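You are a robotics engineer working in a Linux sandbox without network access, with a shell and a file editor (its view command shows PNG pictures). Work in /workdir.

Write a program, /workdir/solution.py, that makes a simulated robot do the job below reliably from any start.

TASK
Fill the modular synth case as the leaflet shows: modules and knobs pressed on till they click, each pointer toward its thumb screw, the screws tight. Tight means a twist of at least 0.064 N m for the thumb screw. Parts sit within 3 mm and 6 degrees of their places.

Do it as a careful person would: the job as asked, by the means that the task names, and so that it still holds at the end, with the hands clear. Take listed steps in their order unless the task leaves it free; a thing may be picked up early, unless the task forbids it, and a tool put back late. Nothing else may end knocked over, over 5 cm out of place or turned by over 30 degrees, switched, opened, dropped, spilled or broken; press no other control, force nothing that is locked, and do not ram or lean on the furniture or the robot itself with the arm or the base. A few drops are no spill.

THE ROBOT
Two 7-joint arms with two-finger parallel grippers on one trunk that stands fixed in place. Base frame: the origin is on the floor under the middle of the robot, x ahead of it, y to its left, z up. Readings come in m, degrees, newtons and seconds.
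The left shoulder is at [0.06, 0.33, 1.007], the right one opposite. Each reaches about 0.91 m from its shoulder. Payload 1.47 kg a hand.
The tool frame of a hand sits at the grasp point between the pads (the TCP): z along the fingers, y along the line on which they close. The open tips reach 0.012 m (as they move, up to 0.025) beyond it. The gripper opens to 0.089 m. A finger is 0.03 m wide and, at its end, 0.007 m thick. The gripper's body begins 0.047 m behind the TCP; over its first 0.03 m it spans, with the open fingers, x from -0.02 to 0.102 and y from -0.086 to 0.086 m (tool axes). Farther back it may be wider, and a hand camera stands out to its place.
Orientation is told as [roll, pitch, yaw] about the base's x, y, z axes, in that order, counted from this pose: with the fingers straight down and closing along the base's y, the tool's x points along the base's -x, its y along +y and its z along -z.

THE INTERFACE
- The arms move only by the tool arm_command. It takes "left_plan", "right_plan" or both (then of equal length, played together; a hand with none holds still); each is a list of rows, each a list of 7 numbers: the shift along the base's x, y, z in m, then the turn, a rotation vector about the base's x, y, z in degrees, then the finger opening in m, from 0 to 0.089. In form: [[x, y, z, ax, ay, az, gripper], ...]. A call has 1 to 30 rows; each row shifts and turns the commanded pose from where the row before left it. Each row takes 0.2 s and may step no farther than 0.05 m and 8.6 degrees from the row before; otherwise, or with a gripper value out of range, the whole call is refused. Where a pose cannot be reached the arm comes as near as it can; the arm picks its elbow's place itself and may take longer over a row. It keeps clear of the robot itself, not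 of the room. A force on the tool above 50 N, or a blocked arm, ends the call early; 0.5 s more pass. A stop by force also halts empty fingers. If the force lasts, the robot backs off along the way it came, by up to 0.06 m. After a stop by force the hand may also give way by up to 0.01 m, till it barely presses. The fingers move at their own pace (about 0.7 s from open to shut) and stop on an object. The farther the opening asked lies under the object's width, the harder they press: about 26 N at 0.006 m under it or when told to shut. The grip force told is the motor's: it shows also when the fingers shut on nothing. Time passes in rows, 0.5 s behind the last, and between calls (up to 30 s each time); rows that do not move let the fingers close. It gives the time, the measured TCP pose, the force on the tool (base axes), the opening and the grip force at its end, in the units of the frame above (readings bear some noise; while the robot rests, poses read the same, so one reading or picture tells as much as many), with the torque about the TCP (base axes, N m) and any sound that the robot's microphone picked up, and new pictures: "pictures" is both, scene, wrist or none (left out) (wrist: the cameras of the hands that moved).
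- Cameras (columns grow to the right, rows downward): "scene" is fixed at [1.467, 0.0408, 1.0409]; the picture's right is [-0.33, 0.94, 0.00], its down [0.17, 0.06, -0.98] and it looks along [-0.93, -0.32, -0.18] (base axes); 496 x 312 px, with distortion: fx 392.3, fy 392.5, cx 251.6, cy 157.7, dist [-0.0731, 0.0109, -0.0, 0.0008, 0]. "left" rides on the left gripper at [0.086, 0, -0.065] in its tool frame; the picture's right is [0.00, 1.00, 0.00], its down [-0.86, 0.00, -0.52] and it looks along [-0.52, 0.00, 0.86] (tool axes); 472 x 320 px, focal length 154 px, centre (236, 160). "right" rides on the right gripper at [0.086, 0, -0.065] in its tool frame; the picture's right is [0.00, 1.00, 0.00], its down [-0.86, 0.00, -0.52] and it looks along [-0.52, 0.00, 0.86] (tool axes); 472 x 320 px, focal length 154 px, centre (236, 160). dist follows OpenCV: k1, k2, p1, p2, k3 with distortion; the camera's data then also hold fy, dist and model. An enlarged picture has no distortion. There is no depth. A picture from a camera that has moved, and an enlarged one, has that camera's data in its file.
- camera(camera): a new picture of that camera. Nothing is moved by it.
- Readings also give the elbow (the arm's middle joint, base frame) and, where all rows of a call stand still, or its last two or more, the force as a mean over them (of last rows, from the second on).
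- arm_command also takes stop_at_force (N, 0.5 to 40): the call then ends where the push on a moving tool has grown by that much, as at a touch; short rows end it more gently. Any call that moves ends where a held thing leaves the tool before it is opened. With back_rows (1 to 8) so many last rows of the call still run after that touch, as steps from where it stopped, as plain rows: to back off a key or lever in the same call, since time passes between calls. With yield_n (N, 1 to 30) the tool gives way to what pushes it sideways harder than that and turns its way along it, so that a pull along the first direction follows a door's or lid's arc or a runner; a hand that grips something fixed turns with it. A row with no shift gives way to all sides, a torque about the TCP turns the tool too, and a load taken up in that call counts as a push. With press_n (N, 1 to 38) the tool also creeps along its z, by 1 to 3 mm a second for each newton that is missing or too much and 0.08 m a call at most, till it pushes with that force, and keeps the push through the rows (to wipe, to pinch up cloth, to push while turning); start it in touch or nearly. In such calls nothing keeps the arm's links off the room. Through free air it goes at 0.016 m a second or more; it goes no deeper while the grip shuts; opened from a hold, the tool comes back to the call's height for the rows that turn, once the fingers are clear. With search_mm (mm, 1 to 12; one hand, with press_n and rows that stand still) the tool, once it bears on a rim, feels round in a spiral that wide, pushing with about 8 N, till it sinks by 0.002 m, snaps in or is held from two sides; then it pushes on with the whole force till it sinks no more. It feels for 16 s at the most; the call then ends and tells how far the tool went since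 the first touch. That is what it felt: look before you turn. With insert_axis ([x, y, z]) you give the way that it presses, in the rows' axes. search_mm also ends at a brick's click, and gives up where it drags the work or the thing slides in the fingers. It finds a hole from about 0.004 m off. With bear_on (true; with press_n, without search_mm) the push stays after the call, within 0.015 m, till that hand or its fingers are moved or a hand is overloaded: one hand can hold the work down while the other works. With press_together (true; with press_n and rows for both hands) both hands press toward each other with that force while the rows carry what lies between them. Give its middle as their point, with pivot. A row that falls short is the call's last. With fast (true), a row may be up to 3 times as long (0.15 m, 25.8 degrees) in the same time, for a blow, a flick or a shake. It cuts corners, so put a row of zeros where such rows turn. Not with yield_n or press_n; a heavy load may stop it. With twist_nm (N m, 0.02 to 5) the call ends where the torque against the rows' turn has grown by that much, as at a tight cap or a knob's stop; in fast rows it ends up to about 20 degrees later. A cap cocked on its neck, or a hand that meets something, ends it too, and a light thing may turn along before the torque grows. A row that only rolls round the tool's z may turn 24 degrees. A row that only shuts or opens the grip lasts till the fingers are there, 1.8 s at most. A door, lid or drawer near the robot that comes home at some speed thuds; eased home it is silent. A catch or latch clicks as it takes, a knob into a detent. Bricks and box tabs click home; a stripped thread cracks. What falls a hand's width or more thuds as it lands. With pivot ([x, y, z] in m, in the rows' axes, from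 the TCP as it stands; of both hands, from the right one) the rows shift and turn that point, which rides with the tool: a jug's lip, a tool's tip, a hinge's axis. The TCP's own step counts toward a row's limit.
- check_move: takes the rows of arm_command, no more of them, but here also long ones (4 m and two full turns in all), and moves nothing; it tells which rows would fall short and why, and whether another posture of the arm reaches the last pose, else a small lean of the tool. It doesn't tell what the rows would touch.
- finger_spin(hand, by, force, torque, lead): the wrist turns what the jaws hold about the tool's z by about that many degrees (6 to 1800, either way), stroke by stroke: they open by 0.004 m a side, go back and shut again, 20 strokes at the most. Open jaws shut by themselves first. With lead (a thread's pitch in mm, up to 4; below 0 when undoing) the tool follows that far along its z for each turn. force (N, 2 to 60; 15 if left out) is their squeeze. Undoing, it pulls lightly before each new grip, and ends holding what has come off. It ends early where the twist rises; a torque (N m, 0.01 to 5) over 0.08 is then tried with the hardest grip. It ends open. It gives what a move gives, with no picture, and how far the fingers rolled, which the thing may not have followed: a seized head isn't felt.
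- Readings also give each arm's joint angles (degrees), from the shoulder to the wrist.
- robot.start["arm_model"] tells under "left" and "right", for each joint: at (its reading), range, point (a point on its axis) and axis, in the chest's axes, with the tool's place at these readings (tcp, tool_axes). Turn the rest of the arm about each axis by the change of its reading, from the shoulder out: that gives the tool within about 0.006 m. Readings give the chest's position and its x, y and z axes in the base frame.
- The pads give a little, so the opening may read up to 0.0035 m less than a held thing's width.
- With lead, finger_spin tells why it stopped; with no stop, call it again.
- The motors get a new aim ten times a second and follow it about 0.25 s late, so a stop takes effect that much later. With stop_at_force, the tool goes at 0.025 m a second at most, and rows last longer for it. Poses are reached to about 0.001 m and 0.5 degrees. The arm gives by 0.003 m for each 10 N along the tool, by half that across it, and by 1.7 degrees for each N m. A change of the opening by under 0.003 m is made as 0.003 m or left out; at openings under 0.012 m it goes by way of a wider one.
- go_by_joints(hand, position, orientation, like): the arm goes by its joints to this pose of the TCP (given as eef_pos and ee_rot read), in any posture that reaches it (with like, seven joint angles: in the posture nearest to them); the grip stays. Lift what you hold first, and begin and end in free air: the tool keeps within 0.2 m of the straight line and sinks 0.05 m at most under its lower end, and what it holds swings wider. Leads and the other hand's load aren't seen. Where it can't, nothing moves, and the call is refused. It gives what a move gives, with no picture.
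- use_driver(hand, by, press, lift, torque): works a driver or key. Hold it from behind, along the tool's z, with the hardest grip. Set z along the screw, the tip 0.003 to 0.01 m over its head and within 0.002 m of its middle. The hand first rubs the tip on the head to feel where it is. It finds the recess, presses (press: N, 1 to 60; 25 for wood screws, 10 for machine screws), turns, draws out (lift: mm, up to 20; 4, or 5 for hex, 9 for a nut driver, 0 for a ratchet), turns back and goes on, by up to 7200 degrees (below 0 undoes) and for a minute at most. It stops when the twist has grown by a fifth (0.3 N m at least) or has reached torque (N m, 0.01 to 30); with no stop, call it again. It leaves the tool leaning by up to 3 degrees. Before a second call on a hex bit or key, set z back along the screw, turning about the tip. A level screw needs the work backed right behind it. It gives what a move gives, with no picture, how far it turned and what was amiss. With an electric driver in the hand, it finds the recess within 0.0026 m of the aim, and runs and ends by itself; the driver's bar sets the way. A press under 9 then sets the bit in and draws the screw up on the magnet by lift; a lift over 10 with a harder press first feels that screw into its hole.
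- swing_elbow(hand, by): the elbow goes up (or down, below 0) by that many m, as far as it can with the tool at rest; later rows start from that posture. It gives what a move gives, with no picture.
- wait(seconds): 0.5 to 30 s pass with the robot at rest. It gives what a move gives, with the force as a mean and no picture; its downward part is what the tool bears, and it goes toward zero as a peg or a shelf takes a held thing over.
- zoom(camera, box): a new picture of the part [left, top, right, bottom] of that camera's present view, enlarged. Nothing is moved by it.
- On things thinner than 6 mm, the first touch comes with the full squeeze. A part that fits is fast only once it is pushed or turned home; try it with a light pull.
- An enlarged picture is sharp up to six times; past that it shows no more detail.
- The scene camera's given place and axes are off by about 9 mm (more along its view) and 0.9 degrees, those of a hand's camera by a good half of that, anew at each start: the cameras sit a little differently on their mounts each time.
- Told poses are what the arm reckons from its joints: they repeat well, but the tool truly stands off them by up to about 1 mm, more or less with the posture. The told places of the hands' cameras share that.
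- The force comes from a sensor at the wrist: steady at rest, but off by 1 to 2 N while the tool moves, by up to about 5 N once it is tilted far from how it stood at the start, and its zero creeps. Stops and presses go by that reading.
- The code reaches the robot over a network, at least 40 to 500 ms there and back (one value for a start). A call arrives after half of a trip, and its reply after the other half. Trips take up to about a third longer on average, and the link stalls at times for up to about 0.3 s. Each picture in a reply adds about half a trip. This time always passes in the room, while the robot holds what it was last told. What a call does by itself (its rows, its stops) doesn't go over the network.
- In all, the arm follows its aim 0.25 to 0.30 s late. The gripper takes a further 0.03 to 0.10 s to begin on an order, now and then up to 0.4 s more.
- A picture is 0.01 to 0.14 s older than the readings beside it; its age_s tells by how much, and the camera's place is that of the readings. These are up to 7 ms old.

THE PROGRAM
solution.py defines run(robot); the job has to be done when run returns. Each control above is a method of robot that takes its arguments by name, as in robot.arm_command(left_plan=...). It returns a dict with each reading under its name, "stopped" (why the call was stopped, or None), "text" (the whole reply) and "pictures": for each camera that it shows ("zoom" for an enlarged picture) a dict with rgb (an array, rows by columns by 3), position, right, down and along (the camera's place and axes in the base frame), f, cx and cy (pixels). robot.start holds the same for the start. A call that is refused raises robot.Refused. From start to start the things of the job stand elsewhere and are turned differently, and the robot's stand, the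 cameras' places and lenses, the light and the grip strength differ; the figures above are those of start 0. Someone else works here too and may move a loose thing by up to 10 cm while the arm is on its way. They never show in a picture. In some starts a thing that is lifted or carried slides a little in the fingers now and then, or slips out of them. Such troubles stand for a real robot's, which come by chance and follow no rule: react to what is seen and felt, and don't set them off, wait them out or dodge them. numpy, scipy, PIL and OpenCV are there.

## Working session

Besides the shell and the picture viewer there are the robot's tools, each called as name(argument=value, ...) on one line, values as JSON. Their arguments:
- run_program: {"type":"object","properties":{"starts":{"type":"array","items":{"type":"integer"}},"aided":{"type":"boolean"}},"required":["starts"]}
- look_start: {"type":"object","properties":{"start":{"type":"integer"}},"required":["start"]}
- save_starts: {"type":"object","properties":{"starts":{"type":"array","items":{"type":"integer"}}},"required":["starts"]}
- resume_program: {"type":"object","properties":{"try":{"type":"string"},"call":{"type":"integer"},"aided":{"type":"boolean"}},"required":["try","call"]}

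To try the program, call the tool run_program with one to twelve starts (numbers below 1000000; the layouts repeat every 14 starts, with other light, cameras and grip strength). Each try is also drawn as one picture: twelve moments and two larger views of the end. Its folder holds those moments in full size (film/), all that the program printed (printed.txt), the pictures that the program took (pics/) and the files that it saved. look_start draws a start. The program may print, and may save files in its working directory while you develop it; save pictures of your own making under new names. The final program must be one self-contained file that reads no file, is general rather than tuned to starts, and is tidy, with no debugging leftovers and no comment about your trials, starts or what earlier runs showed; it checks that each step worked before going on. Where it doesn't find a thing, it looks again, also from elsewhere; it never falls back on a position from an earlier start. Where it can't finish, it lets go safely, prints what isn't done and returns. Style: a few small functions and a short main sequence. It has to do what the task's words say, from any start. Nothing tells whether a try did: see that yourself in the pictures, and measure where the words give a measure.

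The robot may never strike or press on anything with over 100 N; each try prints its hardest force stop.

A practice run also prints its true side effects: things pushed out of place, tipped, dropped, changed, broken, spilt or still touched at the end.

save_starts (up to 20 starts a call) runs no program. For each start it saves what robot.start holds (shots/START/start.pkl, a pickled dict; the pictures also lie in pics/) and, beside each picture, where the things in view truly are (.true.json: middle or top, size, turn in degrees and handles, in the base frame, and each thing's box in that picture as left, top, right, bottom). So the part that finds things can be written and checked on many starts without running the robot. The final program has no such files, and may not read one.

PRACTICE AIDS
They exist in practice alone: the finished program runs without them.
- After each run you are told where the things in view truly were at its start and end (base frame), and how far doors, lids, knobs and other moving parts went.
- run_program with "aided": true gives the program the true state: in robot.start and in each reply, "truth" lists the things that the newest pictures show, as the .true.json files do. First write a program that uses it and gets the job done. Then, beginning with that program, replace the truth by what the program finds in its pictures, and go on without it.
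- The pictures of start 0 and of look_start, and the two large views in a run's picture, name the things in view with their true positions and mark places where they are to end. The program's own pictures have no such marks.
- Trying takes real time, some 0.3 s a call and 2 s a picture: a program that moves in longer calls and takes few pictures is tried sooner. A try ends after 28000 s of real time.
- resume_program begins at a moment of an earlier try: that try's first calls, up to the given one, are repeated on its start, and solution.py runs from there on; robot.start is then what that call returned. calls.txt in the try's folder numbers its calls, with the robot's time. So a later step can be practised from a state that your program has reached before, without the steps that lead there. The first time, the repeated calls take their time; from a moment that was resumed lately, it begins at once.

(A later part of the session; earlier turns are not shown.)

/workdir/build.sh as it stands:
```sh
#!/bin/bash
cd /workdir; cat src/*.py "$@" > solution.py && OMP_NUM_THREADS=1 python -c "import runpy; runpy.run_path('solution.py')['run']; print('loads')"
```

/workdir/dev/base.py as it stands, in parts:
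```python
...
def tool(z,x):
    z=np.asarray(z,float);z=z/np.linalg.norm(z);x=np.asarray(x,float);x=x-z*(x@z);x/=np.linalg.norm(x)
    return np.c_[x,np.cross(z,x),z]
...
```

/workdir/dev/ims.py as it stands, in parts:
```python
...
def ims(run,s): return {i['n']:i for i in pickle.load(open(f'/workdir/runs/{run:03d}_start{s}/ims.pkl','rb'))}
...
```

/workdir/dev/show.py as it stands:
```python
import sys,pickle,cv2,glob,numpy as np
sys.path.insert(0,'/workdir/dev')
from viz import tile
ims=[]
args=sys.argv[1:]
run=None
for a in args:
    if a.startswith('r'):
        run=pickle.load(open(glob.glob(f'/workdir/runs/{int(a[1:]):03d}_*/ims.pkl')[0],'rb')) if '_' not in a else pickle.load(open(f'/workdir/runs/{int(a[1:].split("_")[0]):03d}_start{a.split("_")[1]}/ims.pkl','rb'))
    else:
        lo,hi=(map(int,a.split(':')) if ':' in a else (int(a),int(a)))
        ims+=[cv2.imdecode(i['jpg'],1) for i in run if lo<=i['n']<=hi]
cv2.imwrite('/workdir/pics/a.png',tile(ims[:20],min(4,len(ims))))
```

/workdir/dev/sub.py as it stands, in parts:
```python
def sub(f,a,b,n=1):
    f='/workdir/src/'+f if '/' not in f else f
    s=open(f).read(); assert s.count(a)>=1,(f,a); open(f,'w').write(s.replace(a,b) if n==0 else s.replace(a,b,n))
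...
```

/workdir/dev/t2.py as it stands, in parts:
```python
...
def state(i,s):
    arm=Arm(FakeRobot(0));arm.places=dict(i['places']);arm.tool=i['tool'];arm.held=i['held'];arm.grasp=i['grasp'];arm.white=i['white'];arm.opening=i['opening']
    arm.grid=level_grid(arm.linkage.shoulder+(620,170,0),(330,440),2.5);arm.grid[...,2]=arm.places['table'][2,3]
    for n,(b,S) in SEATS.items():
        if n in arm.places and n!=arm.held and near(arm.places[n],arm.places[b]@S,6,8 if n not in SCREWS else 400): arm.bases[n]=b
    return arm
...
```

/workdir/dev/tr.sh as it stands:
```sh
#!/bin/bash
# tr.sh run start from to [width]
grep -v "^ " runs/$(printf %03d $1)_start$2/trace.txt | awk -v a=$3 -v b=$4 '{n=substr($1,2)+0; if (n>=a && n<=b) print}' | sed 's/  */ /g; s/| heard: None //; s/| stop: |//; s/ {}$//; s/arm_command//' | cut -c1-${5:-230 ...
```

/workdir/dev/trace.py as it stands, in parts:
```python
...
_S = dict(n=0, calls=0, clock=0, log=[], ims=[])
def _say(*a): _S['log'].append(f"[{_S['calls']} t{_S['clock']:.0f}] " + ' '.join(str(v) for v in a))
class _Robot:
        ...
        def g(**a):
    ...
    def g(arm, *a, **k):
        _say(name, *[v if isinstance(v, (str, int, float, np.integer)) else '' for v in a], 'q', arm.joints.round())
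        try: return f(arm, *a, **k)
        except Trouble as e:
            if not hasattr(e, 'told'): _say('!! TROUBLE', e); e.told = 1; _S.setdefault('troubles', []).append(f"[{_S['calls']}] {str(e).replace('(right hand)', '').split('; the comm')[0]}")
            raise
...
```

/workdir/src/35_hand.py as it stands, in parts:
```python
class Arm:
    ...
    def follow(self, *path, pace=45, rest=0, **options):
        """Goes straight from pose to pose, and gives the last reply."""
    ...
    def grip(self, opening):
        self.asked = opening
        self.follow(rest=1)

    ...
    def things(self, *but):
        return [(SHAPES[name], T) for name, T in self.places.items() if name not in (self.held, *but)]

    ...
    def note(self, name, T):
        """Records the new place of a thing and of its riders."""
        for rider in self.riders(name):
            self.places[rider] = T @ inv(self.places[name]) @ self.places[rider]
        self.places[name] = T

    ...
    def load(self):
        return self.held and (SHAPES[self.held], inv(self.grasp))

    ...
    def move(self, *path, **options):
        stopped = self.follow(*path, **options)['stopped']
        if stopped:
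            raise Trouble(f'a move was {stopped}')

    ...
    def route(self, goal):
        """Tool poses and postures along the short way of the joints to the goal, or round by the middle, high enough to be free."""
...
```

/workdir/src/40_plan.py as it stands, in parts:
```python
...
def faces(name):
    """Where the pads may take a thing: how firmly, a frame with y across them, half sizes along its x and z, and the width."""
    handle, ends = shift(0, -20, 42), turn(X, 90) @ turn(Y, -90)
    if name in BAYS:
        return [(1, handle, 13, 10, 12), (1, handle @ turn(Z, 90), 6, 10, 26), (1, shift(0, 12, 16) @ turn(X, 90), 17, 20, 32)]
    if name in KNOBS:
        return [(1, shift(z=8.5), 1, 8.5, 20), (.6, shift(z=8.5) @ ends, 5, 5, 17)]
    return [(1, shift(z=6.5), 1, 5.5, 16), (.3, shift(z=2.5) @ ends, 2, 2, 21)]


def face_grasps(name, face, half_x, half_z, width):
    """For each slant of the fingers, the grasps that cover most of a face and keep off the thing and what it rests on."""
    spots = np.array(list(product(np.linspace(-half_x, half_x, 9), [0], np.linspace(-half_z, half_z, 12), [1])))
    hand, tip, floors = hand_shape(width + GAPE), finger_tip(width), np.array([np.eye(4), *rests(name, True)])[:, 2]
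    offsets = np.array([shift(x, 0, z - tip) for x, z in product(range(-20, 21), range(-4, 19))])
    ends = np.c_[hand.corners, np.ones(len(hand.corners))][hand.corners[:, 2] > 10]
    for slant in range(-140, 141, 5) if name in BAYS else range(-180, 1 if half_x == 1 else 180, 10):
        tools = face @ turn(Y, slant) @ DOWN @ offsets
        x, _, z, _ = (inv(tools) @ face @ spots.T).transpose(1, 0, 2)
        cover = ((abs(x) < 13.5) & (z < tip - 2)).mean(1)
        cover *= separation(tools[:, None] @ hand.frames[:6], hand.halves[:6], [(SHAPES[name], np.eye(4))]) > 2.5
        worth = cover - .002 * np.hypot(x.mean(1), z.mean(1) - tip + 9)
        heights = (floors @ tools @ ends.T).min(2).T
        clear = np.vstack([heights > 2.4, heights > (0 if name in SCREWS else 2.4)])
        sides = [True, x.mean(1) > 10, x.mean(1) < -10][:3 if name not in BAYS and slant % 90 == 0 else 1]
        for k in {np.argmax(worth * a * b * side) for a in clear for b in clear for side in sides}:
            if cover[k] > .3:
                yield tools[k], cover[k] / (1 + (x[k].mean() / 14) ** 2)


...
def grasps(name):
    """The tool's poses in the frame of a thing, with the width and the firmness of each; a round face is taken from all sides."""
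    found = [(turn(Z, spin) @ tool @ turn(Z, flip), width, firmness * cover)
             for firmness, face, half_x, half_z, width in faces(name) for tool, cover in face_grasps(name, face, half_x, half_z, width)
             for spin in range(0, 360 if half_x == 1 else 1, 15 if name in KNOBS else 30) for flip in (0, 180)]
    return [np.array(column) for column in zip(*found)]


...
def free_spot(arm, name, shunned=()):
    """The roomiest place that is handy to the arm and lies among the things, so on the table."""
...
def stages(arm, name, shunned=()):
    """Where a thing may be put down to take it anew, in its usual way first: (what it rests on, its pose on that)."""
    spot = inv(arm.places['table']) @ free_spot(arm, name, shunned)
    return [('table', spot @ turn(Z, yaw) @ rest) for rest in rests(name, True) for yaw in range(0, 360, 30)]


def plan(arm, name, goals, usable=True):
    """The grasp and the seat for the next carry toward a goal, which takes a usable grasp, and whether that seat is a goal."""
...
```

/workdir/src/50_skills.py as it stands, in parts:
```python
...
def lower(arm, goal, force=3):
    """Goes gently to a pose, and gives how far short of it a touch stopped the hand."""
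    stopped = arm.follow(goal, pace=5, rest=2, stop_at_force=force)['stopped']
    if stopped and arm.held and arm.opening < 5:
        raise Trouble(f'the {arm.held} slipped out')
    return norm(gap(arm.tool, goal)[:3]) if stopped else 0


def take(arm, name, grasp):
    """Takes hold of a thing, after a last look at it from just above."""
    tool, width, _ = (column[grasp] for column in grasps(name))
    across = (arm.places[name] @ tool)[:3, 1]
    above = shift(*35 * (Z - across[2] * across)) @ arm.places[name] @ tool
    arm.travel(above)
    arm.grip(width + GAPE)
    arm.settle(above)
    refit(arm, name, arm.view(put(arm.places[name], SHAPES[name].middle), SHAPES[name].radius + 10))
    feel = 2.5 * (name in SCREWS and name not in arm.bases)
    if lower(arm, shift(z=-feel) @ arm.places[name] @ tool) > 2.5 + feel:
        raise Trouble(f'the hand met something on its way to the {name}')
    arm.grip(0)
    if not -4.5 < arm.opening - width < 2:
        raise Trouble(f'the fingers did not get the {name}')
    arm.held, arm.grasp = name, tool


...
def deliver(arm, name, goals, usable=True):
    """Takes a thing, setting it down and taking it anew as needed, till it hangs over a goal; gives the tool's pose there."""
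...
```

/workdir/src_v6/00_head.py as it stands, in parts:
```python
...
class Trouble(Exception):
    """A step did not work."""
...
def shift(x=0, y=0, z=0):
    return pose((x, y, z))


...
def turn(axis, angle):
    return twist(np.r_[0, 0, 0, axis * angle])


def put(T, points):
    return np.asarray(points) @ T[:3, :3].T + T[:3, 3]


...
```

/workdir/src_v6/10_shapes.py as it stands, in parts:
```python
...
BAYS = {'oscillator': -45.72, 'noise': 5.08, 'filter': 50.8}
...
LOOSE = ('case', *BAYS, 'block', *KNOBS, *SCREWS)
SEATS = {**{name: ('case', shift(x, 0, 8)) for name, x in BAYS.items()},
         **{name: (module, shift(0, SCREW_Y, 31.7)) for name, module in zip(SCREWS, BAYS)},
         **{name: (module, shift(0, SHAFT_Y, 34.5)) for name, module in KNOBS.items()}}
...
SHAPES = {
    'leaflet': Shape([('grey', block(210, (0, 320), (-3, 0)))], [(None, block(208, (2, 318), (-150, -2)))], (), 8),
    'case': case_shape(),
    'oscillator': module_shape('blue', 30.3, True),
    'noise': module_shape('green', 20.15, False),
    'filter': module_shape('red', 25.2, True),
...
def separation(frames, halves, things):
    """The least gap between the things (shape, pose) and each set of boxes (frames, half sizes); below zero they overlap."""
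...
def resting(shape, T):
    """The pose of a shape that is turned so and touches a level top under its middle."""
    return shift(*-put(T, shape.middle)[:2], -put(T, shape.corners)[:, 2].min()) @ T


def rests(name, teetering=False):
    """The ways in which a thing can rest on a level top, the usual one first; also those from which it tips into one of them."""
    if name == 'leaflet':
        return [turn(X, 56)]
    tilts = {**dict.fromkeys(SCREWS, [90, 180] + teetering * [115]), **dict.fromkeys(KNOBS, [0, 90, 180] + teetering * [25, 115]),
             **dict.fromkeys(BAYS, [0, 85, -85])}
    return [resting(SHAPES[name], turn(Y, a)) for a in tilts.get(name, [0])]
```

```bash
cd /workdir && grep -l leant runs/034*/trace.txt; grep -n "too high\|above 50\|50 N\|force on" runs/034_start311/trace.txt | cut -c1-330; dev/tr.sh 34 311 596 632 200; sed -n 596,617p runs/034_start311/calls.txt | tr '\n' ';'
```

```text
187:[249 t410]   * arm_command {'press_n': 32, 'search_mm': 3, 'insert_axis': [0, 0, -1]} | stop: stopped in row 2 : the force on the tool passed its limit at 50 N (the readings are from after the stop) | heard: snap F [0.0, -0.4, -0.3] T [0.04, 0.02, 0.03] p [0.7923, -0.1265, 0.8051] w 0.0126 q [15.6, 62.1, 0.5, 52.2, -2.1, 51.
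189:[250 t411]   * arm_command {'yield_n': 2} | stop:  | heard: None F [0.8, 0.0, -0.4] T [-0.03, 0.11, 0.03] p [0.7923, -0.1265, 0.8051] w 0.0126 q [15.6, 62.2, 0.4, 52.2, -2.1, 51.9, 15.1] {'stops so far': '1, the hardest at 50 N'}
200:[269 t437]   * go_by_joints {} | stop:  | heard: None F [0.1, 0.0, -0.3] T [-0.01, -0.01, 0.01] p [0.4305, -0.328, 0.8512] w 0.0215 q [0.0, -8.1, 0.2, 146.8, 0.4, 41.3, -0.5] {'stops so far': '1, the hardest at 50 N'}
204:[276 t476]   * arm_command {'stop_at_force': 3} | stop: stopped in row 10 : touch | heard: None F [0.3, -0.3, 0.3] T [0.01, -0.01, 0.02] p [0.4666, -0.3275, 0.7553] w 0.0255 q [-0.3, 13.0, 0.5, 142.2, 0.2, 25.0, -3.5] {'stops so far': '1, the hardest at 50 N'}
207:[290 t496]   * arm_command {'stop_at_force': 3} | stop: stopped in row 7 : touch | heard: None F [0.0, 0.0, 0.2] T [-0.03, -0.01, 0.0] p [0.5267, -0.0573, 0.7553] w 0.0155 q [30.8, 31.3, -0.8, 111.8, 2.0, 36.9, 88.4] {'stops so far': '1, the hardest at 50 N'}
209:[291 t497]   * arm_command {'yield_n': 2} | stop:  | heard: None F [0.0, 0.2, 0.0] T [-0.05, 0.0, 0.0] p [0.5268, -0.0572, 0.7553] w 0.0155 q [30.8, 31.4, -0.8, 111.8, 2.0, 36.9, 88.4] {'stops so far': '1, the hardest at 50 N'}
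214:[308 t523]   * arm_command {'stop_at_force': 3} | stop: stopped in row 9 : touch | heard: None F [0.2, 0.0, 0.9] T [-0.02, 0.06, 0.0] p [0.5173, -0.0464, 0.7575] w 0.0244 q [20.5, 32.6, 15.3, 110.3, -27.6, 42.1, -65.3] {'stops so far': '1, the hardest at 50 N'}
216:[319 t539]   * go_by_joints {} | stop:  | heard: None F [0.7, 0.0, -0.8] T [-0.08, 0.05, -0.1] p [0.5474, -0.2105, 0.7814] w 0.0159 q [32.6, 44.1, 0.3, 94.7, -44.9, 81.6, 82.5] {'stops so far': '1, the hardest at 50 N'}
221:[329 t551]   * arm_command {'yield_n': 2} | stop:  | heard: None F [0.7, 0.6, -0.3] T [-0.07, 0.02, -0.11] p [0.5615, -0.2554, 0.7687] w 0.0159 q [44.0, 61.5, -15.4, 82.1, -44.6, 92.5, 143.4] {'stops so far': '1, the hardest at 50 N'}
229:[351 t585]   * go_by_joints {} | stop:  | heard: None F [0.4, -0.7, -0.5] T [0.11, 0.03, 0.02] p [0.5404, -0.3461, 0.8409] w 0.0248 q [-1.8, 7.6, -0.8, 133.7, 5.9, 29.5, 158.1] {'stops so far': '1, the hardest at 50 N'}
231:[355 t591]   * arm_command {'stop_at_force': 3} | stop: stopped in row 10 : touch | heard: None F [0.1, 0.0, -0.3] T [0.02, 0.0, 0.01] p [0.5419, -0.3461, 0.7576] w 0.0248 q [-2.6, 20.0, 0.7, 134.6, 10.5, 16.0, 153.6] {'stops so far': '1, the hardest at 50 N'}
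236:[369 t611]   * arm_command {'yield_n': 2} | stop:  | heard: None F [0.5, 0.4, -0.4] T [-0.06, 0.01, -0.07] p [0.5255, -0.2542, 0.77] w 0.0159 q [36.2, 53.4, -2.2, 92.4, -51.4, 94.3, 151.5] {'stops so far': '1, the hardest at 50 N'}
244:[388 t665]   * arm_command {'stop_at_force': 3} | stop: stopped in row 10 : touch | heard: None F [0.9, 0.2, 0.4] T [0.0, 0.05, 0.03] p [0.8354, -0.3098, 0.759] w 0.0248 q [-9.4, 69.2, 18.2, 51.4, -9.1, 43.3, -27.0] {'stops so far': '1, the hardest at 50 N'}
246:[395 t677]   * go_by_joints {} | stop:  | heard: None F [0.2, -0.1, -0.7] T [0.04, 0.02, 0.03] p [0.6114, -0.0639, 0.8249] w 0.0159 q [17.0, 28.1, 7.5, 109.9, 16.2, 26.7, -46.7] {'stops so far': '1, the hardest at 50 N'}
249:[403 t687]   * arm_command {'stop_at_force': 3} | stop: stopped in row 7 : touch | heard: None F [0.2, 0.3, -0.5] T [0.0, -0.04, 0.0] p [0.5311, -0.0569, 0.7593] w 0.0159 q [17.7, 27.4, 11.8, 125.0, 17.9, 13.3, -49.7] {'stops so far': '1, the hardest at 50 N'}
251:[404 t688]   * arm_command {'yield_n': 2} | stop:  | heard: None F [0.3, 0.2, -0.2] T [0.0, 0.01, 0.01] p [0.5311, -0.0569, 0.7593] w 0.0159 q [17.7, 27.4, 11.8, 125.0, 17.9, 13.4, -49.7] {'stops so far': '1, the hardest at 50 N'}
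256:[419 t710]   * arm_command {'stop_at_force': 3} | stop: stopped in row 9 : touch | heard: None F [0.2, 0.1, 0.4] T [0.01, 0.0, 0.01] p [0.5394, -0.0438, 0.7574] w 0.0248 q [29.1, 39.3, 4.0, 95.9, -9.0, 54.3, -21.9] {'stops so far': '1, the hardest at 50 N'}
258:[428 t723]   * go_by_joints {} | stop:  | heard: None F [-0.1, 0.4, -0.8] T [-0.11, -0.02, 0.02] p [0.4869, -0.1949, 0.7825] w 0.0159 q [36.6, 39.2, -1.3, 101.2, -35.2, 82.2, 90.5] {'stops so far': '1, the hardest at 50 N'}
263:[438 t734]   * arm_command {'yield_n': 2} | stop:  | heard: None F [0.4, 0.3, -0.6] T [-0.09, 0.01, -0.07] p [0.4886, -0.2551, 0.7709] w 0.0159 q [49.9, 50.1, -15.6, 101.9, -42.3, 86.5, 150.3] {'stops so far': '1, the hardest at 50 N'}
268:[457 t765]   * arm_command {} | stop:  | heard: None F [8.3, 0.9, -0.3] T [-0.01, -0.3, -0.3] p [0.6619, -0.144, 0.799] w 0.0118 q [11.6, 38.3, 7.2, 93.1, -8.4, 43.5, 21.7] {'stops so far': '1, the hardest at 50 N'}
269:[458 t766]   * arm_command {'yield_n': 2} | stop:  | heard: None F [1.9, -1.3, 1.5] T [-0.04, 0.01, -0.27] p [0.6621, -0.1438, 0.799] w 0.0118 q [11.8, 38.5, 7.1, 92.7, -8.5, 44.0, 21.9] {'stops so far': '1, the hardest at 50 N'}
270:[459 t768]   * arm_command {'stop_at_force': 25} | stop: stopped in row 6 : touch | heard: None F [3.8, -0.2, -0.1] T [-0.09, -0.24, -0.03] p [0.6634, -0.1439, 0.7964] w 0.0118 q [12.0, 38.7, 6.8, 92.9, -8.8, 43.1, 22.0] {'stops so far': '1, the hardest at 50 N'}
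272:[460 t769]   * arm_command {'yield_n': 2} | stop:  | heard: None F [0.6, -0.8, 0.6] T [-0.09, -0.25, -0.02] p [0.6634, -0.1439, 0.7964] w 0.0118 q [12.0, 38.8, 6.8, 92.8, -8.7, 43.2, 21.9] {'stops so far': '1, the hardest at 50 N'}
285:[492 t811]   * arm_command {'stop_at_force': 3} | stop: stopped in row 6 : touch | heard: None F [0.1, 0.1, 0.7] T [-0.01, -0.01, 0.0] p [0.6156, -0.0685, 0.8014] w 0.0159 q [15.2, 39.5, 12.8, 89.7, -11.1, 52.4, 1.9] {'stops so far': '1, the hardest at 50 N'}
286:[494 t814]   * arm_command {'stop_at_force': 4} | stop: stopped in row 4 : touch | heard: None F [-0.1, 0.3, 0.0] T [0.02, -0.03, -0.01] p [0.6157, -0.068, 0.8014] w 0.0159 q [22.4, 39.1, 3.5, 89.4, -2.7, 52.4, 46.5] {'stops so far': '1, the hardest at 50 N'}
287:[495 t874]   * finger_spin {'hand': 'right', 'by': 1800, 'lead': 0.7, 'torque': 0.1} | stop:  | heard: None F [0.0, 0.2, -0.2] T [-0.03, -0.02, 0.01] p [0.6167, -0.0685, 0.7993] w 0.0248 q [43.4, 42.5, -23.9, 87.7, 20.2, 55.5, 163.0] {'stops so far': '1, the hardest at 50 N', 'fingers rolled': 1030.0, 'strokes': 7}
288:[496 t950]   * finger_spin {'hand': 'right', 'by': 1800, 'lead': 0.7, 'torque': 0.1} | stop: the twist at the wrist rose to the torque asked for | heard: None F [0.5, -0.4, 0.4] T [0.04, 0.06, -0.01] p [0.6167, -0.0681, 0.7968] w 0.0248 q [35.0, 40.4, -12.7, 89.0, 11.5, 52.6, 106.3] {'stops so far': '1, the hardest at 50 N',
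290:[497 t952]   * arm_command {'yield_n': 2} | stop:  | heard: None F [0.5, -0.3, -0.1] T [0.02, 0.05, -0.01] p [0.6167, -0.0682, 0.7967] w 0.0248 q [35.0, 40.4, -12.7, 89.0, 11.5, 52.6, 106.3] {'stops so far': '1, the hardest at 50 N'}
306:[532 t998]   * arm_command {'stop_at_force': 3} | stop: stopped in row 6 : touch | heard: None F [0.5, 0.1, 0.5] T [-0.09, 0.01, 0.0] p [0.6651, -0.0676, 0.8014] w 0.0155 q [22.2, 47.7, 1.8, 74.5, -1.4, 57.7, 22.4] {'stops so far': '1, the hardest at 50 N'}
307:[534 t1001]   * arm_command {'stop_at_force': 4} | stop: stopped in row 3 : touch | heard: None F [1.0, 0.4, -0.4] T [0.03, 0.05, 0.01] p [0.6658, -0.0666, 0.8013] w 0.0155 q [28.4, 48.4, -7.4, 73.7, 6.9, 58.4, 67.9] {'stops so far': '1, the hardest at 50 N'}
308:[535 t1061]   * finger_spin {'hand': 'right', 'by': 1800, 'lead': 0.7, 'torque': 0.1} | stop:  | heard: None F [0.5, -0.2, 0.1] T [0.02, 0.06, 0.01] p [0.667, -0.0676, 0.7994] w 0.0248 q [39.7, 50.7, -24.6, 74.1, 22.2, 59.3, 160.7] {'stops so far': '1, the hardest at 50 N', 'fingers rolled': 1000.0, 'strokes': 7}
309:[536 t1129]   * finger_spin {'hand': 'right', 'by': 1800, 'lead': 0.7, 'torque': 0.1} | stop:  | heard: None F [0.8, -0.1, -0.2] T [0.0, 0.11, 0.01] p [0.6664, -0.0677, 0.798] w 0.0248 q [40.1, 51.1, -25.0, 73.7, 21.8, 59.6, 161.4] {'stops so far': '1, the hardest at 50 N', 'fingers rolled': 1080.0, 'strokes': 7}
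310:[537 t1149]   * finger_spin {'hand': 'right', 'by': 1800, 'lead': 0.7, 'torque': 0.1} | stop: the twist at the wrist rose to the torque asked for | heard: None F [0.6, -0.2, -0.2] T [0.02, 0.07, 0.01] p [0.6657, -0.0679, 0.798] w 0.0248 q [20.6, 48.0, 4.2, 74.8, -4.1, 57.0, 17.5] {'stops so far': '1, the hardest at 50 N', 'f
312:[538 t1150]   * arm_command {'yield_n': 2} | stop:  | heard: None F [0.8, 0.0, -0.6] T [0.0, 0.11, 0.01] p [0.6657, -0.0679, 0.798] w 0.0248 q [20.6, 48.0, 4.2, 74.8, -4.1, 57.0, 17.5] {'stops so far': '1, the hardest at 50 N'}
328:[577 t1202]   * arm_command {'stop_at_force': 3} | stop: stopped in row 6 : touch | heard: None F [0.5, -0.6, 0.9] T [0.07, 0.08, -0.01] p [0.7124, -0.0669, 0.8018] w 0.0159 q [22.2, 60.9, -0.1, 50.7, -0.4, 68.6, 22.1] {'stops so far': '1, the hardest at 50 N'}
329:[579 t1205]   * arm_command {'stop_at_force': 4} | stop: stopped in row 3 : touch | heard: None F [0.6, 0.3, -1.3] T [-0.08, 0.11, 0.0] p [0.7126, -0.0669, 0.8017] w 0.0159 q [25.5, 61.8, -7.8, 49.5, 7.4, 69.6, 69.0] {'stops so far': '1, the hardest at 50 N'}
330:[580 t1266]   * finger_spin {'hand': 'right', 'by': 1800, 'lead': 0.7, 'torque': 0.1} | stop:  | heard: None F [0.4, -0.2, 0.0] T [0.02, 0.05, 0.01] p [0.7128, -0.0671, 0.7998] w 0.0248 q [30.1, 63.5, -19.2, 48.3, 18.8, 71.3, 155.4] {'stops so far': '1, the hardest at 50 N', 'fingers rolled': 990.0, 'strokes': 7}
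331:[581 t1334]   * finger_spin {'hand': 'right', 'by': 1800, 'lead': 0.7, 'torque': 0.1} | stop:  | heard: None F [1.0, -0.2, -0.2] T [0.01, 0.14, 0.01] p [0.7126, -0.0669, 0.7983] w 0.0248 q [31.0, 62.5, -19.7, 50.9, 19.0, 69.2, 155.9] {'stops so far': '1, the hardest at 50 N', 'fingers rolled': 1080.0, 'strokes': 7}
332:[582 t1355]   * finger_spin {'hand': 'right', 'by': 1800, 'lead': 0.7, 'torque': 0.1} | stop: the twist at the wrist rose to the torque asked for | heard: None F [0.8, -0.2, -0.6] T [0.02, 0.11, 0.01] p [0.713, -0.0664, 0.7985] w 0.0248 q [16.4, 61.9, 11.8, 50.3, -10.8, 68.8, -32.2] {'stops so far': '1, the hardest at 50 N',
334:[583 t1356]   * arm_command {'yield_n': 2} | stop:  | heard: None F [0.8, -0.2, -0.7] T [0.03, 0.11, 0.0] p [0.713, -0.0664, 0.7985] w 0.0248 q [16.4, 61.9, 11.8, 50.3, -10.8, 68.8, -32.2] {'stops so far': '1, the hardest at 50 N'}
350:[625 t1418]   * arm_command {'stop_at_force': 3} | stop: stopped in row 8 : touch | heard: None F [0.5, 0.2, 0.0] T [-0.04, 0.09, 0.01] p [0.441, -0.3698, 0.7532] w 0.0166 q [0.1, 10.2, -5.7, 147.1, 2.6, 22.8, -45.5] {'stops so far': '1, the hardest at 50 N'}
352:[626 t1420]   * arm_command {'yield_n': 2} | stop:  | heard: None F [0.8, 0.1, -0.2] T [-0.01, 0.11, 0.01] p [0.4411, -0.3699, 0.7532] w 0.0166 q [0.1, 10.2, -5.7, 147.1, 2.6, 22.8, -45.5] {'stops so far': '1, the hardest at 50 N'}
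363:[662 t1469]   * arm_command {'stop_at_force': 3} | stop: stopped in row 7 : touch | heard: None F [1.1, 0.0, 0.3] T [-0.01, 0.12, 0.0] p [0.6161, -0.1051, 0.8007] w 0.02 q [37.2, 37.4, -18.1, 94.8, 13.6, 50.0, 102.2] {'stops so far': '1, the hardest at 50 N'}
365:[663 t1470]   * arm_command {'yield_n': 2} | stop:  | heard: None F [0.7, 0.2, 0.0] T [-0.05, 0.1, 0.01] p [0.6161, -0.1051, 0.8007] w 0.02 q [37.2, 37.4, -18.1, 94.8, 13.6, 50.1, 102.2] {'stops so far': '1, the hardest at 50 N'}
366:[674 t1486]   * arm_command {'stop_at_force': 3} | stop: stopped in row 5 : touch | heard: None F [1.0, -0.2, 0.3] T [0.0, 0.09, 0.0] p [0.6162, -0.1051, 0.8149] w 0.0 q [20.5, 34.6, 1.8, 94.8, -1.3, 50.6, 0.8] {'stops so far': '1, the hardest at 50 N'}
367:[675 t1487]   * arm_command {'stop_at_force': 18} | stop: stopped in row 4 : touch | heard: None F [0.2, -0.2, 1.0] T [-0.03, 0.06, 0.02] p [0.6166, -0.105, 0.8149] w 0.0 q [20.5, 34.6, 1.9, 94.6, -1.4, 50.7, 0.8] {'stops so far': '1, the hardest at 50 N'}
368:[676 t1489]   * arm_command {'stop_at_force': 26} | stop: stopped in row 6 : touch | heard: snap F [0.1, -0.5, 0.9] T [-0.07, 0.12, 0.02] p [0.6162, -0.1052, 0.8135] w 0.0 q [20.4, 34.7, 1.9, 94.7, -1.4, 50.6, 0.8] {'stops so far': '1, the hardest at 50 N'}
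370:[677 t1490]   * arm_command {'yield_n': 2} | stop:  | heard: None F [0.1, -0.2, 0.5] T [-0.03, 0.05, 0.02] p [0.6164, -0.1049, 0.8135] w 0.0 q [20.4, 34.8, 1.9, 94.7, -1.4, 50.5, 0.8] {'stops so far': '1, the hardest at 50 N'}
386:[710 t1536]   * arm_command {'stop_at_force': 3} | stop: stopped in row 7 : touch | heard: None F [0.5, -0.2, -0.2] T [-0.02, 0.05, 0.0] p [0.7129, -0.1042, 0.8006] w 0.02 q [26.5, 57.0, -13.4, 59.2, 11.8, 65.0, 74.4] {'stops so far': '1, the hardest at 50 N'}
388:[711 t1537]   * arm_command {'yield_n': 2} | stop:  | heard: None F [0.4, 0.3, -0.5] T [-0.05, 0.03, 0.01] p [0.7131, -0.1042, 0.8007] w 0.02 q [26.5, 57.0, -13.4, 59.2, 11.8, 65.0, 74.4] {'stops so far': '1, the hardest at 50 N'}
389:[722 t1552]   * arm_command {'stop_at_force': 3} | stop: stopped in row 5 : touch | heard: None F [0.7, 0.3, 0.5] T [-0.06, 0.09, 0.02] p [0.7135, -0.104, 0.8148] w 0.0 q [19.0, 55.5, 0.3, 58.5, -0.4, 66.1, 0.6] {'stops so far': '1, the hardest at 50 N'}
390:[723 t1554]   * arm_command {'stop_at_force': 18} | stop: stopped in row 5 : touch | heard: snap F [0.5, 0.3, -0.2] T [-0.06, 0.07, 0.01] p [0.7133, -0.1043, 0.8141] w 0.0 q [18.9, 55.2, 0.4, 59.2, -0.6, 65.4, 0.3] {'stops so far': '1, the hardest at 50 N'}
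392:[724 t1555]   * arm_command {'yield_n': 2} | stop:  | heard: None F [0.5, 0.1, -0.4] T [-0.03, 0.06, 0.02] p [0.7133, -0.1043, 0.8141] w 0.0 q [18.9, 55.1, 0.4, 59.2, -0.6, 65.4, 0.3] {'stops so far': '1, the hardest at 50 N'}
400:[734 t1567]   * arm_command {'yield_n': 2} | stop:  | heard: None F [0.8, 0.3, -0.5] T [-0.05, 0.09, 0.02] p [0.6486, -0.1261, 0.8799] w 0.01 q [18.3, 24.5, 0.9, 104.1, -0.7, 36.2, 0.5] {'stops so far': '1, the hardest at 50 N'}
[598 t1376] fit 177 blue knob 0.82 [ 440.5 -369.4 737.7] d [-0.1 0.1 0. 0. 0. -1.4]
[598 t1376] plan blue knob w20 c0.75 t0@143 > t0@-71 oscillator [ 615.3 -107.2 799.5] True 0.8s
[604 t1387] fit 178 blue knob 0.88 [ 440.5 -370.1 737.7] d [ 0.1 -0.6 0. 0. 0. 0.6]
[615 t1403] fit 179 blue knob held 0.45 [ 615.2 -106.2 809.6] d [ 0. 0. -3.3 0.2 0.1 0.3]
[615 t1403] !! TROUBLE the blue knob does not sit well in the fingers
[615 t1403] recover q [ 32. 33. -13. 94. 9. 53. 75.]
[625 t1418] *  {'stop_at_force': 3} | stop: stopped in row 8 : touch F [0.5, 0.2, 0.0] T [-0.04, 0.09, 0.01] p [0.441, -0.3698, 0.7532] w 0.0166 q [0.1, 10.2, -5.7, 147.1, 2.6, 22.8, -45.5] {'stops so
[625 t1418] let_go q [ 0. 10. -6. 147. 3. 23. -46.]
[626 t1420] *  {'yield_n': 2} | stop: F [0.8, 0.1, -0.2] T [-0.01, 0.11, 0.01] p [0.4411, -0.3699, 0.7532] w 0.0166 q [0.1, 10.2, -5.7, 147.1, 2.6, 22.8, -45.5] {'stops so far': '1, the hardest at 50 
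[628 t1422] locate case q [ 0. 6. -6. 147. 1. 27. -44.]
596 1374.6 s arm_command;597 1376.4 s arm_command;598 1376.5 s zoom;599 1379.5 s arm_command;600 1381.1 s arm_command;601 1382.5 s arm_command;602 1383.7 s arm_command;603 1386.6 s arm_command;604 1386.7 s zoom;605 1389.4 s arm_command;606 1390.4 s arm_command;607 1391.8 s arm_command;608 1392.7 s arm_command;609 1394.5 s arm_command;610 1396.2 s arm_command;611 1397.8 s arm_command;612 1399.4 s arm_command;613 1401.0 s arm_command;614 1402.7 s arm_command;615 1402.8 s zoom;616 1403.9 s arm_command;617 1405.3 s arm_command;
```

```bash
cd /workdir && dev/tr.sh 34 311 244 250 150; python dev/show.py r34_311 178:179 181:183 r32_116 179:182; dev/tr.sh 32 116 0 900 150 | grep -B8 -A8 "fit 180"
```

```text
[247 t398] *  {'stop_at_force': 3} | stop: stopped in row 11 : touch F [1.5, -0.2, -3.6] T [0.04, 0.03, 0.02] p [0.7918, -0.1253, 0.8176] w 0.0118 q [
[248 t400] *  {'stop_at_force': 25} | stop: stopped in row 8 : touch F [1.2, -0.3, -2.6] T [-0.04, -0.23, 0.04] p [0.7938, -0.1248, 0.8147] w 0.0118 q
[249 t410] *  {'press_n': 32, 'search_mm': 3, 'insert_axis': [0, 0, -1]} | stop: stopped in row 2 : the force on the tool passed its limit at 50 N (th
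[249 t410] let_go q [16. 62. 0. 52. -2. 52. 15.]
[250 t411] *  {'yield_n': 2} | stop: F [0.8, 0.0, -0.4] T [-0.03, 0.11, 0.03] p [0.7923, -0.1265, 0.8051] w 0.0126 q [15.6, 62.2, 0.4, 52.2, -2.1, 51.
[624 t1535] locate red knob q [ 36. 22. -9. 104. -13. 46. 62.]
[628 t1544] fit 178 red knob 0.95 [ 600.3 -246.5 738. ] d [-2.1 -1.6 -0.5 0. 0. -4.3]
[628 t1544] plan red knob w20 c0.75 t0@159 > t0@138 filter [ 697.4 -164.3 798.8] True 1.2s
[630 t1548] SWING [ 12. 23. -4. 108. 2. 49. -3.] [ 9. 23. 0. 108. -0. 48. -2.] dev 1.0 room 20.0 leaf 20.0
[630 t1549] * go_by_joints {} | stop: F [-0.6, 0.4, -0.3] T [-0.05, -0.12, -0.04] p [0.6003, -0.2463, 0.8391] w 0.008 q [9.0, 23.2, -0.1, 108.4, -0.2,
[633 t1553] fit 179 red knob 0.97 [ 600.5 -246.4 738. ] d [0.1 0.1 0. 0. 0. 0. ]
[640 t1565] SWING [ 12. 45. 4. 74. -3. 61. -11.] [ 15. 45. 0. 73. -0. 61. -13.] dev 1.0 room 20.0 leaf 45.0
[640 t1566] * go_by_joints {} | stop: F [-0.8, 0.7, -0.2] T [-0.08, -0.15, -0.04] p [0.6981, -0.1643, 0.8322] w 0.0168 q [13.8, 45.5, 1.2, 73.1, -1.0,
[641 t1566] fit 180 red knob held 0.39 [ 697.9 -164.5 807.9] d [-0.2 -0.2 -5.1 -5. 10.4 11.4]
[641 t1566] !! TROUBLE the red knob does not sit well in the fingers
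[641 t1566] recover q [ 14. 46. 1. 73. -1. 62. -12.]
[647 t1579] *  {'stop_at_force': 3} | stop: stopped in row 16 : touch F [-0.5, 0.7, 0.0] T [-0.08, -0.15, -0.04] p [0.6007, -0.2463, 0.7528] w 0.0168 
[647 t1579] let_go q [ 11. 33. -2. 110. 2. 37. -3.]
[648 t1580] *  {'yield_n': 2} | stop: F [-1.0, 0.7, 0.0] T [-0.07, -0.16, -0.04] p [0.6006, -0.2463, 0.7528] w 0.0168 q [10.9, 32.6, -2.2, 110.3, 1.7,
[650 t1584] locate case q [ 11. 30. -2. 110. 2. 40. -3.]
[656 t1593] fit 181 case 0.99 [ 670.1 -118.6 750.8] d [-0. 0.1 0.2 -0. -0. -0.1]
[656 t1593] push_on red knob q [ 37. 22. -10. 104. -12. 46. 62.]
```

View /workdir/pics/a.png

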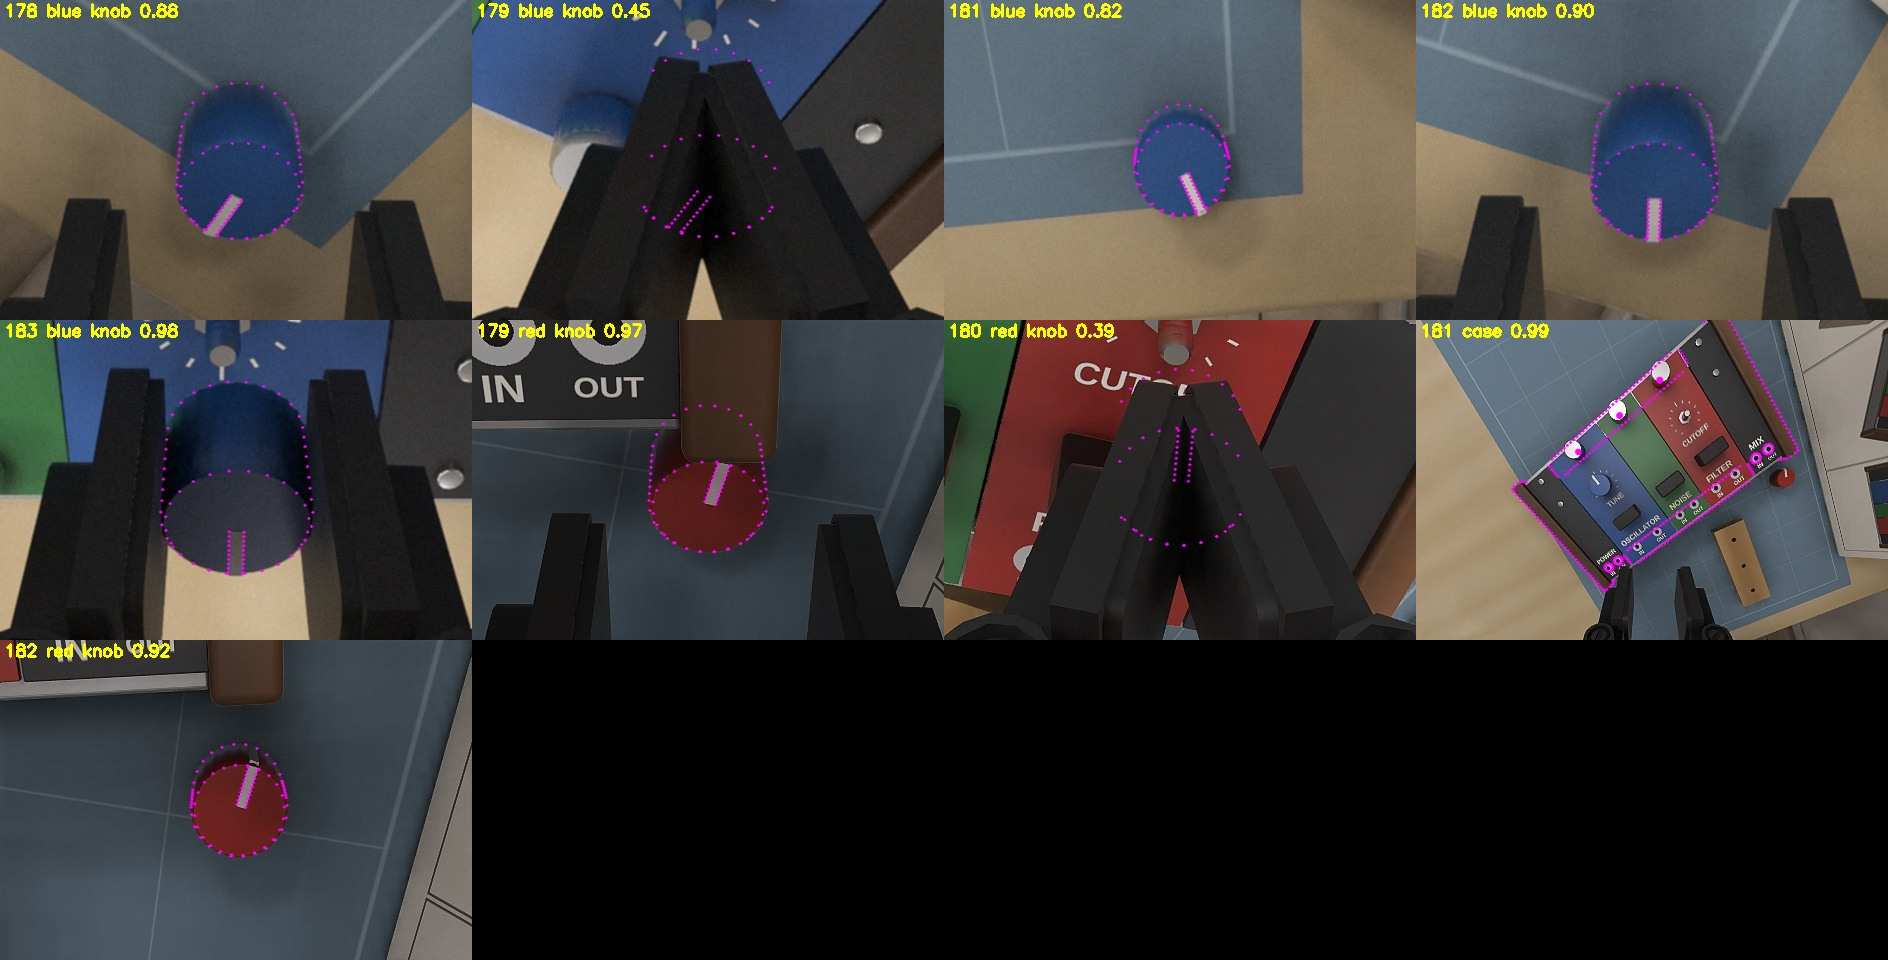

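```bash
cd /workdir && python - <<'E'
import pickle,glob,collections,numpy as np
D=collections.defaultdict(list)
for f in sorted(glob.glob('runs/029*/ims.pkl')+glob.glob('runs/03[234]*/ims.pkl')):
    for i in pickle.load(open(f,'rb')):
        if i['held']==i['name']:
            k='screw' if 'screw' in i['name'] else 'knob' if 'knob' in i['name'] else 'module'
            D[k].append(round(i['opening']*2)/2)
for k,v in D.items(): print(k,sorted(collections.Counter(v).items()))
E
```

```text
module [(12.0, 267), (26.0, 41), (32.0, 10)]
screw [(9.0, 1), (15.5, 90), (16.0, 534), (21.0, 3), (21.5, 1)]
knob [(16.5, 1), (17.0, 2), (19.5, 87), (20.0, 114)]
```

```bash
cd /workdir/dev && python - <<'E'
from sub import *
sub('50_skills.py',"    if not -4.5 < arm.opening - width < 2:","    if abs(arm.opening - width) > 2.2:")
E
cat noscrews.py
cat > modonly.py <<'E'


# ---- modules only
def stand_screws(arm): raise Trouble('modules only')
E
cat > drop2.py <<'E'


# ---- injected drops
_hover = hover
_D = dict(count={})
def hover(arm, base, seat):
    rng = _D.setdefault('rng', np.random.default_rng(int(_time.time() * 1000) % 2 ** 31))
    name = arm.held
    if _D['count'].get(name, 0) < 1 and (base != 'table' or rng.random() < .5):
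        _D['count'][name] = 1
        goal = arm.places[base] @ seat @ arm.grasp
        path, _ = arm.route(goal)
        k = int(len(path) * rng.random())
        arm.move(path[0], pace=20)
        if k > 1: arm.move(*path[1:k])
        arm.asked = arm.opening + 10; arm.follow(*path[k:k + 3]); arm.grip(0)
        _say('DROP', name, k, len(path), arm.tool[:3, 3])
        _S.setdefault('troubles', []).append(f"[{_S['calls']}] DROP {name[:3]}")
        raise Trouble('dropped')
    return _hover(arm, base, seat)
E
cd .. && ./build.sh dev/modonly.py dev/trace.py dev/drop2.py
```

```text
def stand_screws(arm): pass
_mount = mount
def mount(arm, name):
    if name in SCREWS: return
    _mount(arm, name)
_touch_top = touch_top
def touch_top(arm, name, tool):
    if name in KNOBS:
        b, S = SEATS[name]; T0 = arm.places[name]
        v = close_view(arm, name)
        T, share = best_fit(arm, name, [T0], [v], (1, 1, 1, .01, .01, 6))
        print(name, 'before', gap(arm.places[b] @ S, T).round(1)[[0, 1, 2, 5]])
    _touch_top(arm, name, tool)
loads
```

```bash
cd /workdir && cp -r src src_v7 && cd dev && python - <<'E'
from sub import *
sub('10_shapes.py',"""    return [resting(SHAPES[name], turn(Y, a)) for a in tilts.get(name, [0])]
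""","""    pitches = (name in BAYS) * ([-168] + teetering * [52, -52])
    return [resting(SHAPES[name], T) for T in (*(turn(Y, a) for a in tilts.get(name, [0])), *(turn(X, a) for a in pitches))]
""")
sub('40_plan.py',"""        return [(1, handle, 13, 10, 12), (1, handle @ turn(Z, 90), 6, 10, 26), (1, shift(0, 12, 16) @ turn(X, 90), 17, 20, 32)]
""","""        sides = [(.5, shift(0, y, 12) @ turn(Z, 90), 13, 12, round(2 * SHAPES[name].halves[0, 0])) for y in (-28, 28)]
        return [(1, handle, 13, 10, 12), (1, handle @ turn(Z, 90), 6, 10, 26), (1, shift(0, 12, 16) @ turn(X, 90), 17, 20, 32), *sides]
""")
sub('40_plan.py',"""    for slant in range(-140, 141, 5) if name in BAYS else range(-180, 1 if half_x == 1 else 180, 10):""",
"""    for slant in range(-180, 1 if half_x == 1 else 180, 5 if name in BAYS else 10):""")
sub('40_plan.py',"""    return [('table', spot @ turn(Z, yaw) @ rest) for rest in rests(name, True) for yaw in range(0, 360, 30)]""",
"""    ways = rests(name, name not in BAYS or arm.places[name][2, 2] < -.5)
    return [('table', spot @ turn(Z, yaw) @ way) for way in ways for yaw in range(0, 360, 30)]""")
E
cat surv.py | head -20
cat > t30.py <<'E'
from t2 import *
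import time,collections
for n in BAYS:
    t=time.time();g=grasps(n);print(n,len(g[0]),collections.Counter(g[1].tolist()),round(time.time()-t,1))
I=ims(34,int(sys.argv[1]));a=[i for i in I.values() if i['name']=='oscillator' and i['held']][0]
rng=np.random.default_rng(1)
for k in range(8):
    arm=state(a,0);arm.held=None
    arm.bench = ConvexHull(np.vstack([put(arm.places[name], SHAPES[name].corners) for name in LOOSE])[:, :2]).equations
    name=list(BAYS)[k%3];sh=SHAPES[name]
    way=resting(sh,[turn(X,-168),turn(Y,140),turn(X,-168),turn(Y,-140)][k%4])
    while True:
        T=shift(rng.uniform(480,800),rng.uniform(-300,50),arm.places['table'][2,3])@turn(Z,rng.uniform(0,360))@way
        if separation((T@sh.frames)[None],sh.halves,arm.things(name,'table'))[0]>5: break
    arm.places[name]=T;t=time.time()
    try: r=plan(arm,name,[SEATS[name]])
    except Trouble as e: r=None;print(e)
    if not r: print(k,name,T[:2,3].round(),'none');continue
    g,(base,seat),last=r;G,w,c=[v[g] for v in grasps(name)];A=T@G;B=arm.places[base]@seat@G
    tl=lambda T: round(np.degrees(np.arccos(np.clip(-T[2,2],-1,1))))
    print(k,name,T[:2,3].round(),'w',w,'c',round(c,2),tl(A),tl(B),'up',seat[2,:3].round(2),round(time.time()-t,1),flush=True)
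E
cd .. && ./build.sh && cd dev && OMP_NUM_THREADS=1 python t30.py 302
```

```text
from ims import *
import os
def cam_of(j):
    axes=Rotation.from_matrix(np.transpose([j['right'],j['down'],j['along']])).as_matrix()
    return pose(np.multiply(j['position'],1000),axes)
def surv(run,s,first=10,n=9):
    d=f'/workdir/runs/{run:03d}_start{s}/'
    I=ims(run,s);i=I[min(I)];M=inv(i['tool'])@i['camera']
    arm=Arm(FakeRobot(s)) if os.path.exists(f'/workdir/shots/{s}') else Arm(FakeRobot(0))
    M0=arm.mount
    fs=[f for f in sorted(glob.glob(d+'pics/*_zoom.json')) if int(os.path.basename(f).split('_')[0])>=first][:n]
    views=[]
    for f in fs:
        j=json.load(open(f));tool=cam_of(j)@inv(M0);j['rgb']=cv2.imread(f[:-4]+'png')[...,::-1]
        views.append(View(j,tool@M,(hand_shape(88),tool)))
    arm.mount=M;arm.white=i['white'];arm.places=dict(i['places'])
    arm.grid=level_grid(arm.linkage.shoulder+(620,170,0),(330,440),2.5);arm.grid[...,2]=arm.places['table'][2,3]
    return arm,views
if __name__=='__main__':
    arm,views=surv(int(sys.argv[1]),int(sys.argv[2]),int(sys.argv[3]),int(sys.argv[4]))
loads
oscillator 488 Counter({55: 296, 26: 98, 12: 94}) 8.2
noise 824 Counter({35: 300, 32: 298, 12: 126, 26: 100}) 7.6
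filter 484 Counter({45: 292, 26: 98, 12: 94}) 8.0Traceback (most recent call last):
  File "/workdir/dev/t30.py", line 16, in <module>
    try: r=plan(arm,name,[SEATS[name]])
           ~~~~^^^^^^^^^^^^^^^^^^^^^^^^
  File "/workdir/src/40_plan.py", line 88, in plan
    seats, onward = stages(arm, name), costs(goals, usable)
                    ~~~~~~^^^^^^^^^^^
  File "/workdir/src/40_plan.py", line 72, in stages
    ways = rests(name, name not in BAYS or arm.places[name][2, 2] < -.5)
  File "/workdir/src/10_shapes.py", line 166, in rests
    tilts = {**dict.fromkeys(SCREWS, [90, 180] + teetering * [115]), **dict.fromkeys(KNOBS, [0, 90, 180] + teetering * [25, 115]),
                                                 ~~~~~~~~~~^~~~~~~
TypeError: can't multiply sequence by non-int of type 'numpy.bool'
```

```bash
cd /workdir/dev && python - <<'E'
from sub import *
sub('40_plan.py',"""    ways = rests(name, name not in BAYS or arm.places[name][2, 2] < -.5)
""","""    ways = rests(name) if name in BAYS and arm.places[name][2, 2] > -.5 else rests(name, True)
""")
E
cd .. && ./build.sh && cd dev && export OMP_NUM_THREADS=1 && (python t30.py 302 > /tmp/a0.txt 2>&1 & python t30.py 306 > /tmp/a1.txt 2>&1; wait); tail -n 8 /tmp/a0.txt /tmp/a1.txt
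```

```text
loads
==> /tmp/a0.txt <==
0 oscillator [591. -22.] w 55 c 0.38 33 83 up [ 0.   -0.79  0.62] 2.6
1 noise [ 657. -248.] none
2 filter [ 494. -110.] w 45 c 0.46 68 48 up [ 0.   -0.79  0.62] 2.7
3 oscillator [521. -28.] w 55 c 0.5 40 12 up [ 0.   -0.21 -0.98] 2.6
4 noise [ 640. -229.] w 35 c 0.5 12 12 up [ 0.   -0.21 -0.98] 4.8
5 filter [ 538. -179.] w 45 c 0.5 40 12 up [ 0.   -0.21 -0.98] 2.7
6 oscillator [ 577. -167.] w 55 c 0.38 38 78 up [ 0.   -0.79  0.62] 2.5
7 noise [ 764. -278.] w 35 c 0.37 54 52 up [ 0.   -0.21 -0.98] 4.6

==> /tmp/a1.txt <==
0 oscillator [591. -22.] w 55 c 0.37 43 73 up [ 0.   -0.79  0.62] 2.6
1 noise [490. -62.] w 35 c 0.5 40 12 up [ 0.   -0.21 -0.98] 4.6
2 filter [564. -32.] w 45 c 0.48 73 43 up [ 0.   -0.79  0.62] 2.5
3 oscillator [502. -67.] w 55 c 0.5 40 12 up [ 0.   -0.21 -0.98] 2.5
4 noise [ 804. -215.] w 35 c 0.4 58 58 up [ 0.   -0.79  0.62] 4.6
5 filter [ 519. -245.] none
6 oscillator [ 746. -256.] w 55 c 0.5 12 12 up [ 0.   -0.21 -0.98] 2.5
7 noise [ 766. -166.] none
```

```bash
cd /workdir/dev && cat > flip.py <<'E'


# ---- injected upside-down modules
_plug_in = plug_in
_F = set()
def plug_in(arm, name):
    if name not in _F:
        _F.add(name)
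        spot = inv(arm.places['table']) @ free_spot(arm, name)
        goals = [('table', spot @ turn(Z, yaw) @ shift(z=14) @ resting(SHAPES[name], turn(Y, a))) for yaw in range(0, 360, 30) for a in (165, -165)]
        goal = deliver(arm, name, goals, grasps(name)[1] < 33)
        lower(arm, goal)
        arm.note(name, shift(z=-14) @ arm.tool @ inv(arm.grasp)); arm.held = None
        arm.grip(30); arm.follow(arm.tool @ shift(z=-45), pace=20)
        _S.setdefault('troubles', []).append(f"[{_S['calls']}] FLIP {name[:3]}"); _say('FLIP', name)
        raise Trouble('flipped')
    return _plug_in(arm, name)
E
cd .. && ./build.sh dev/modonly.py dev/trace.py dev/flip.py
```

```text
loads
```

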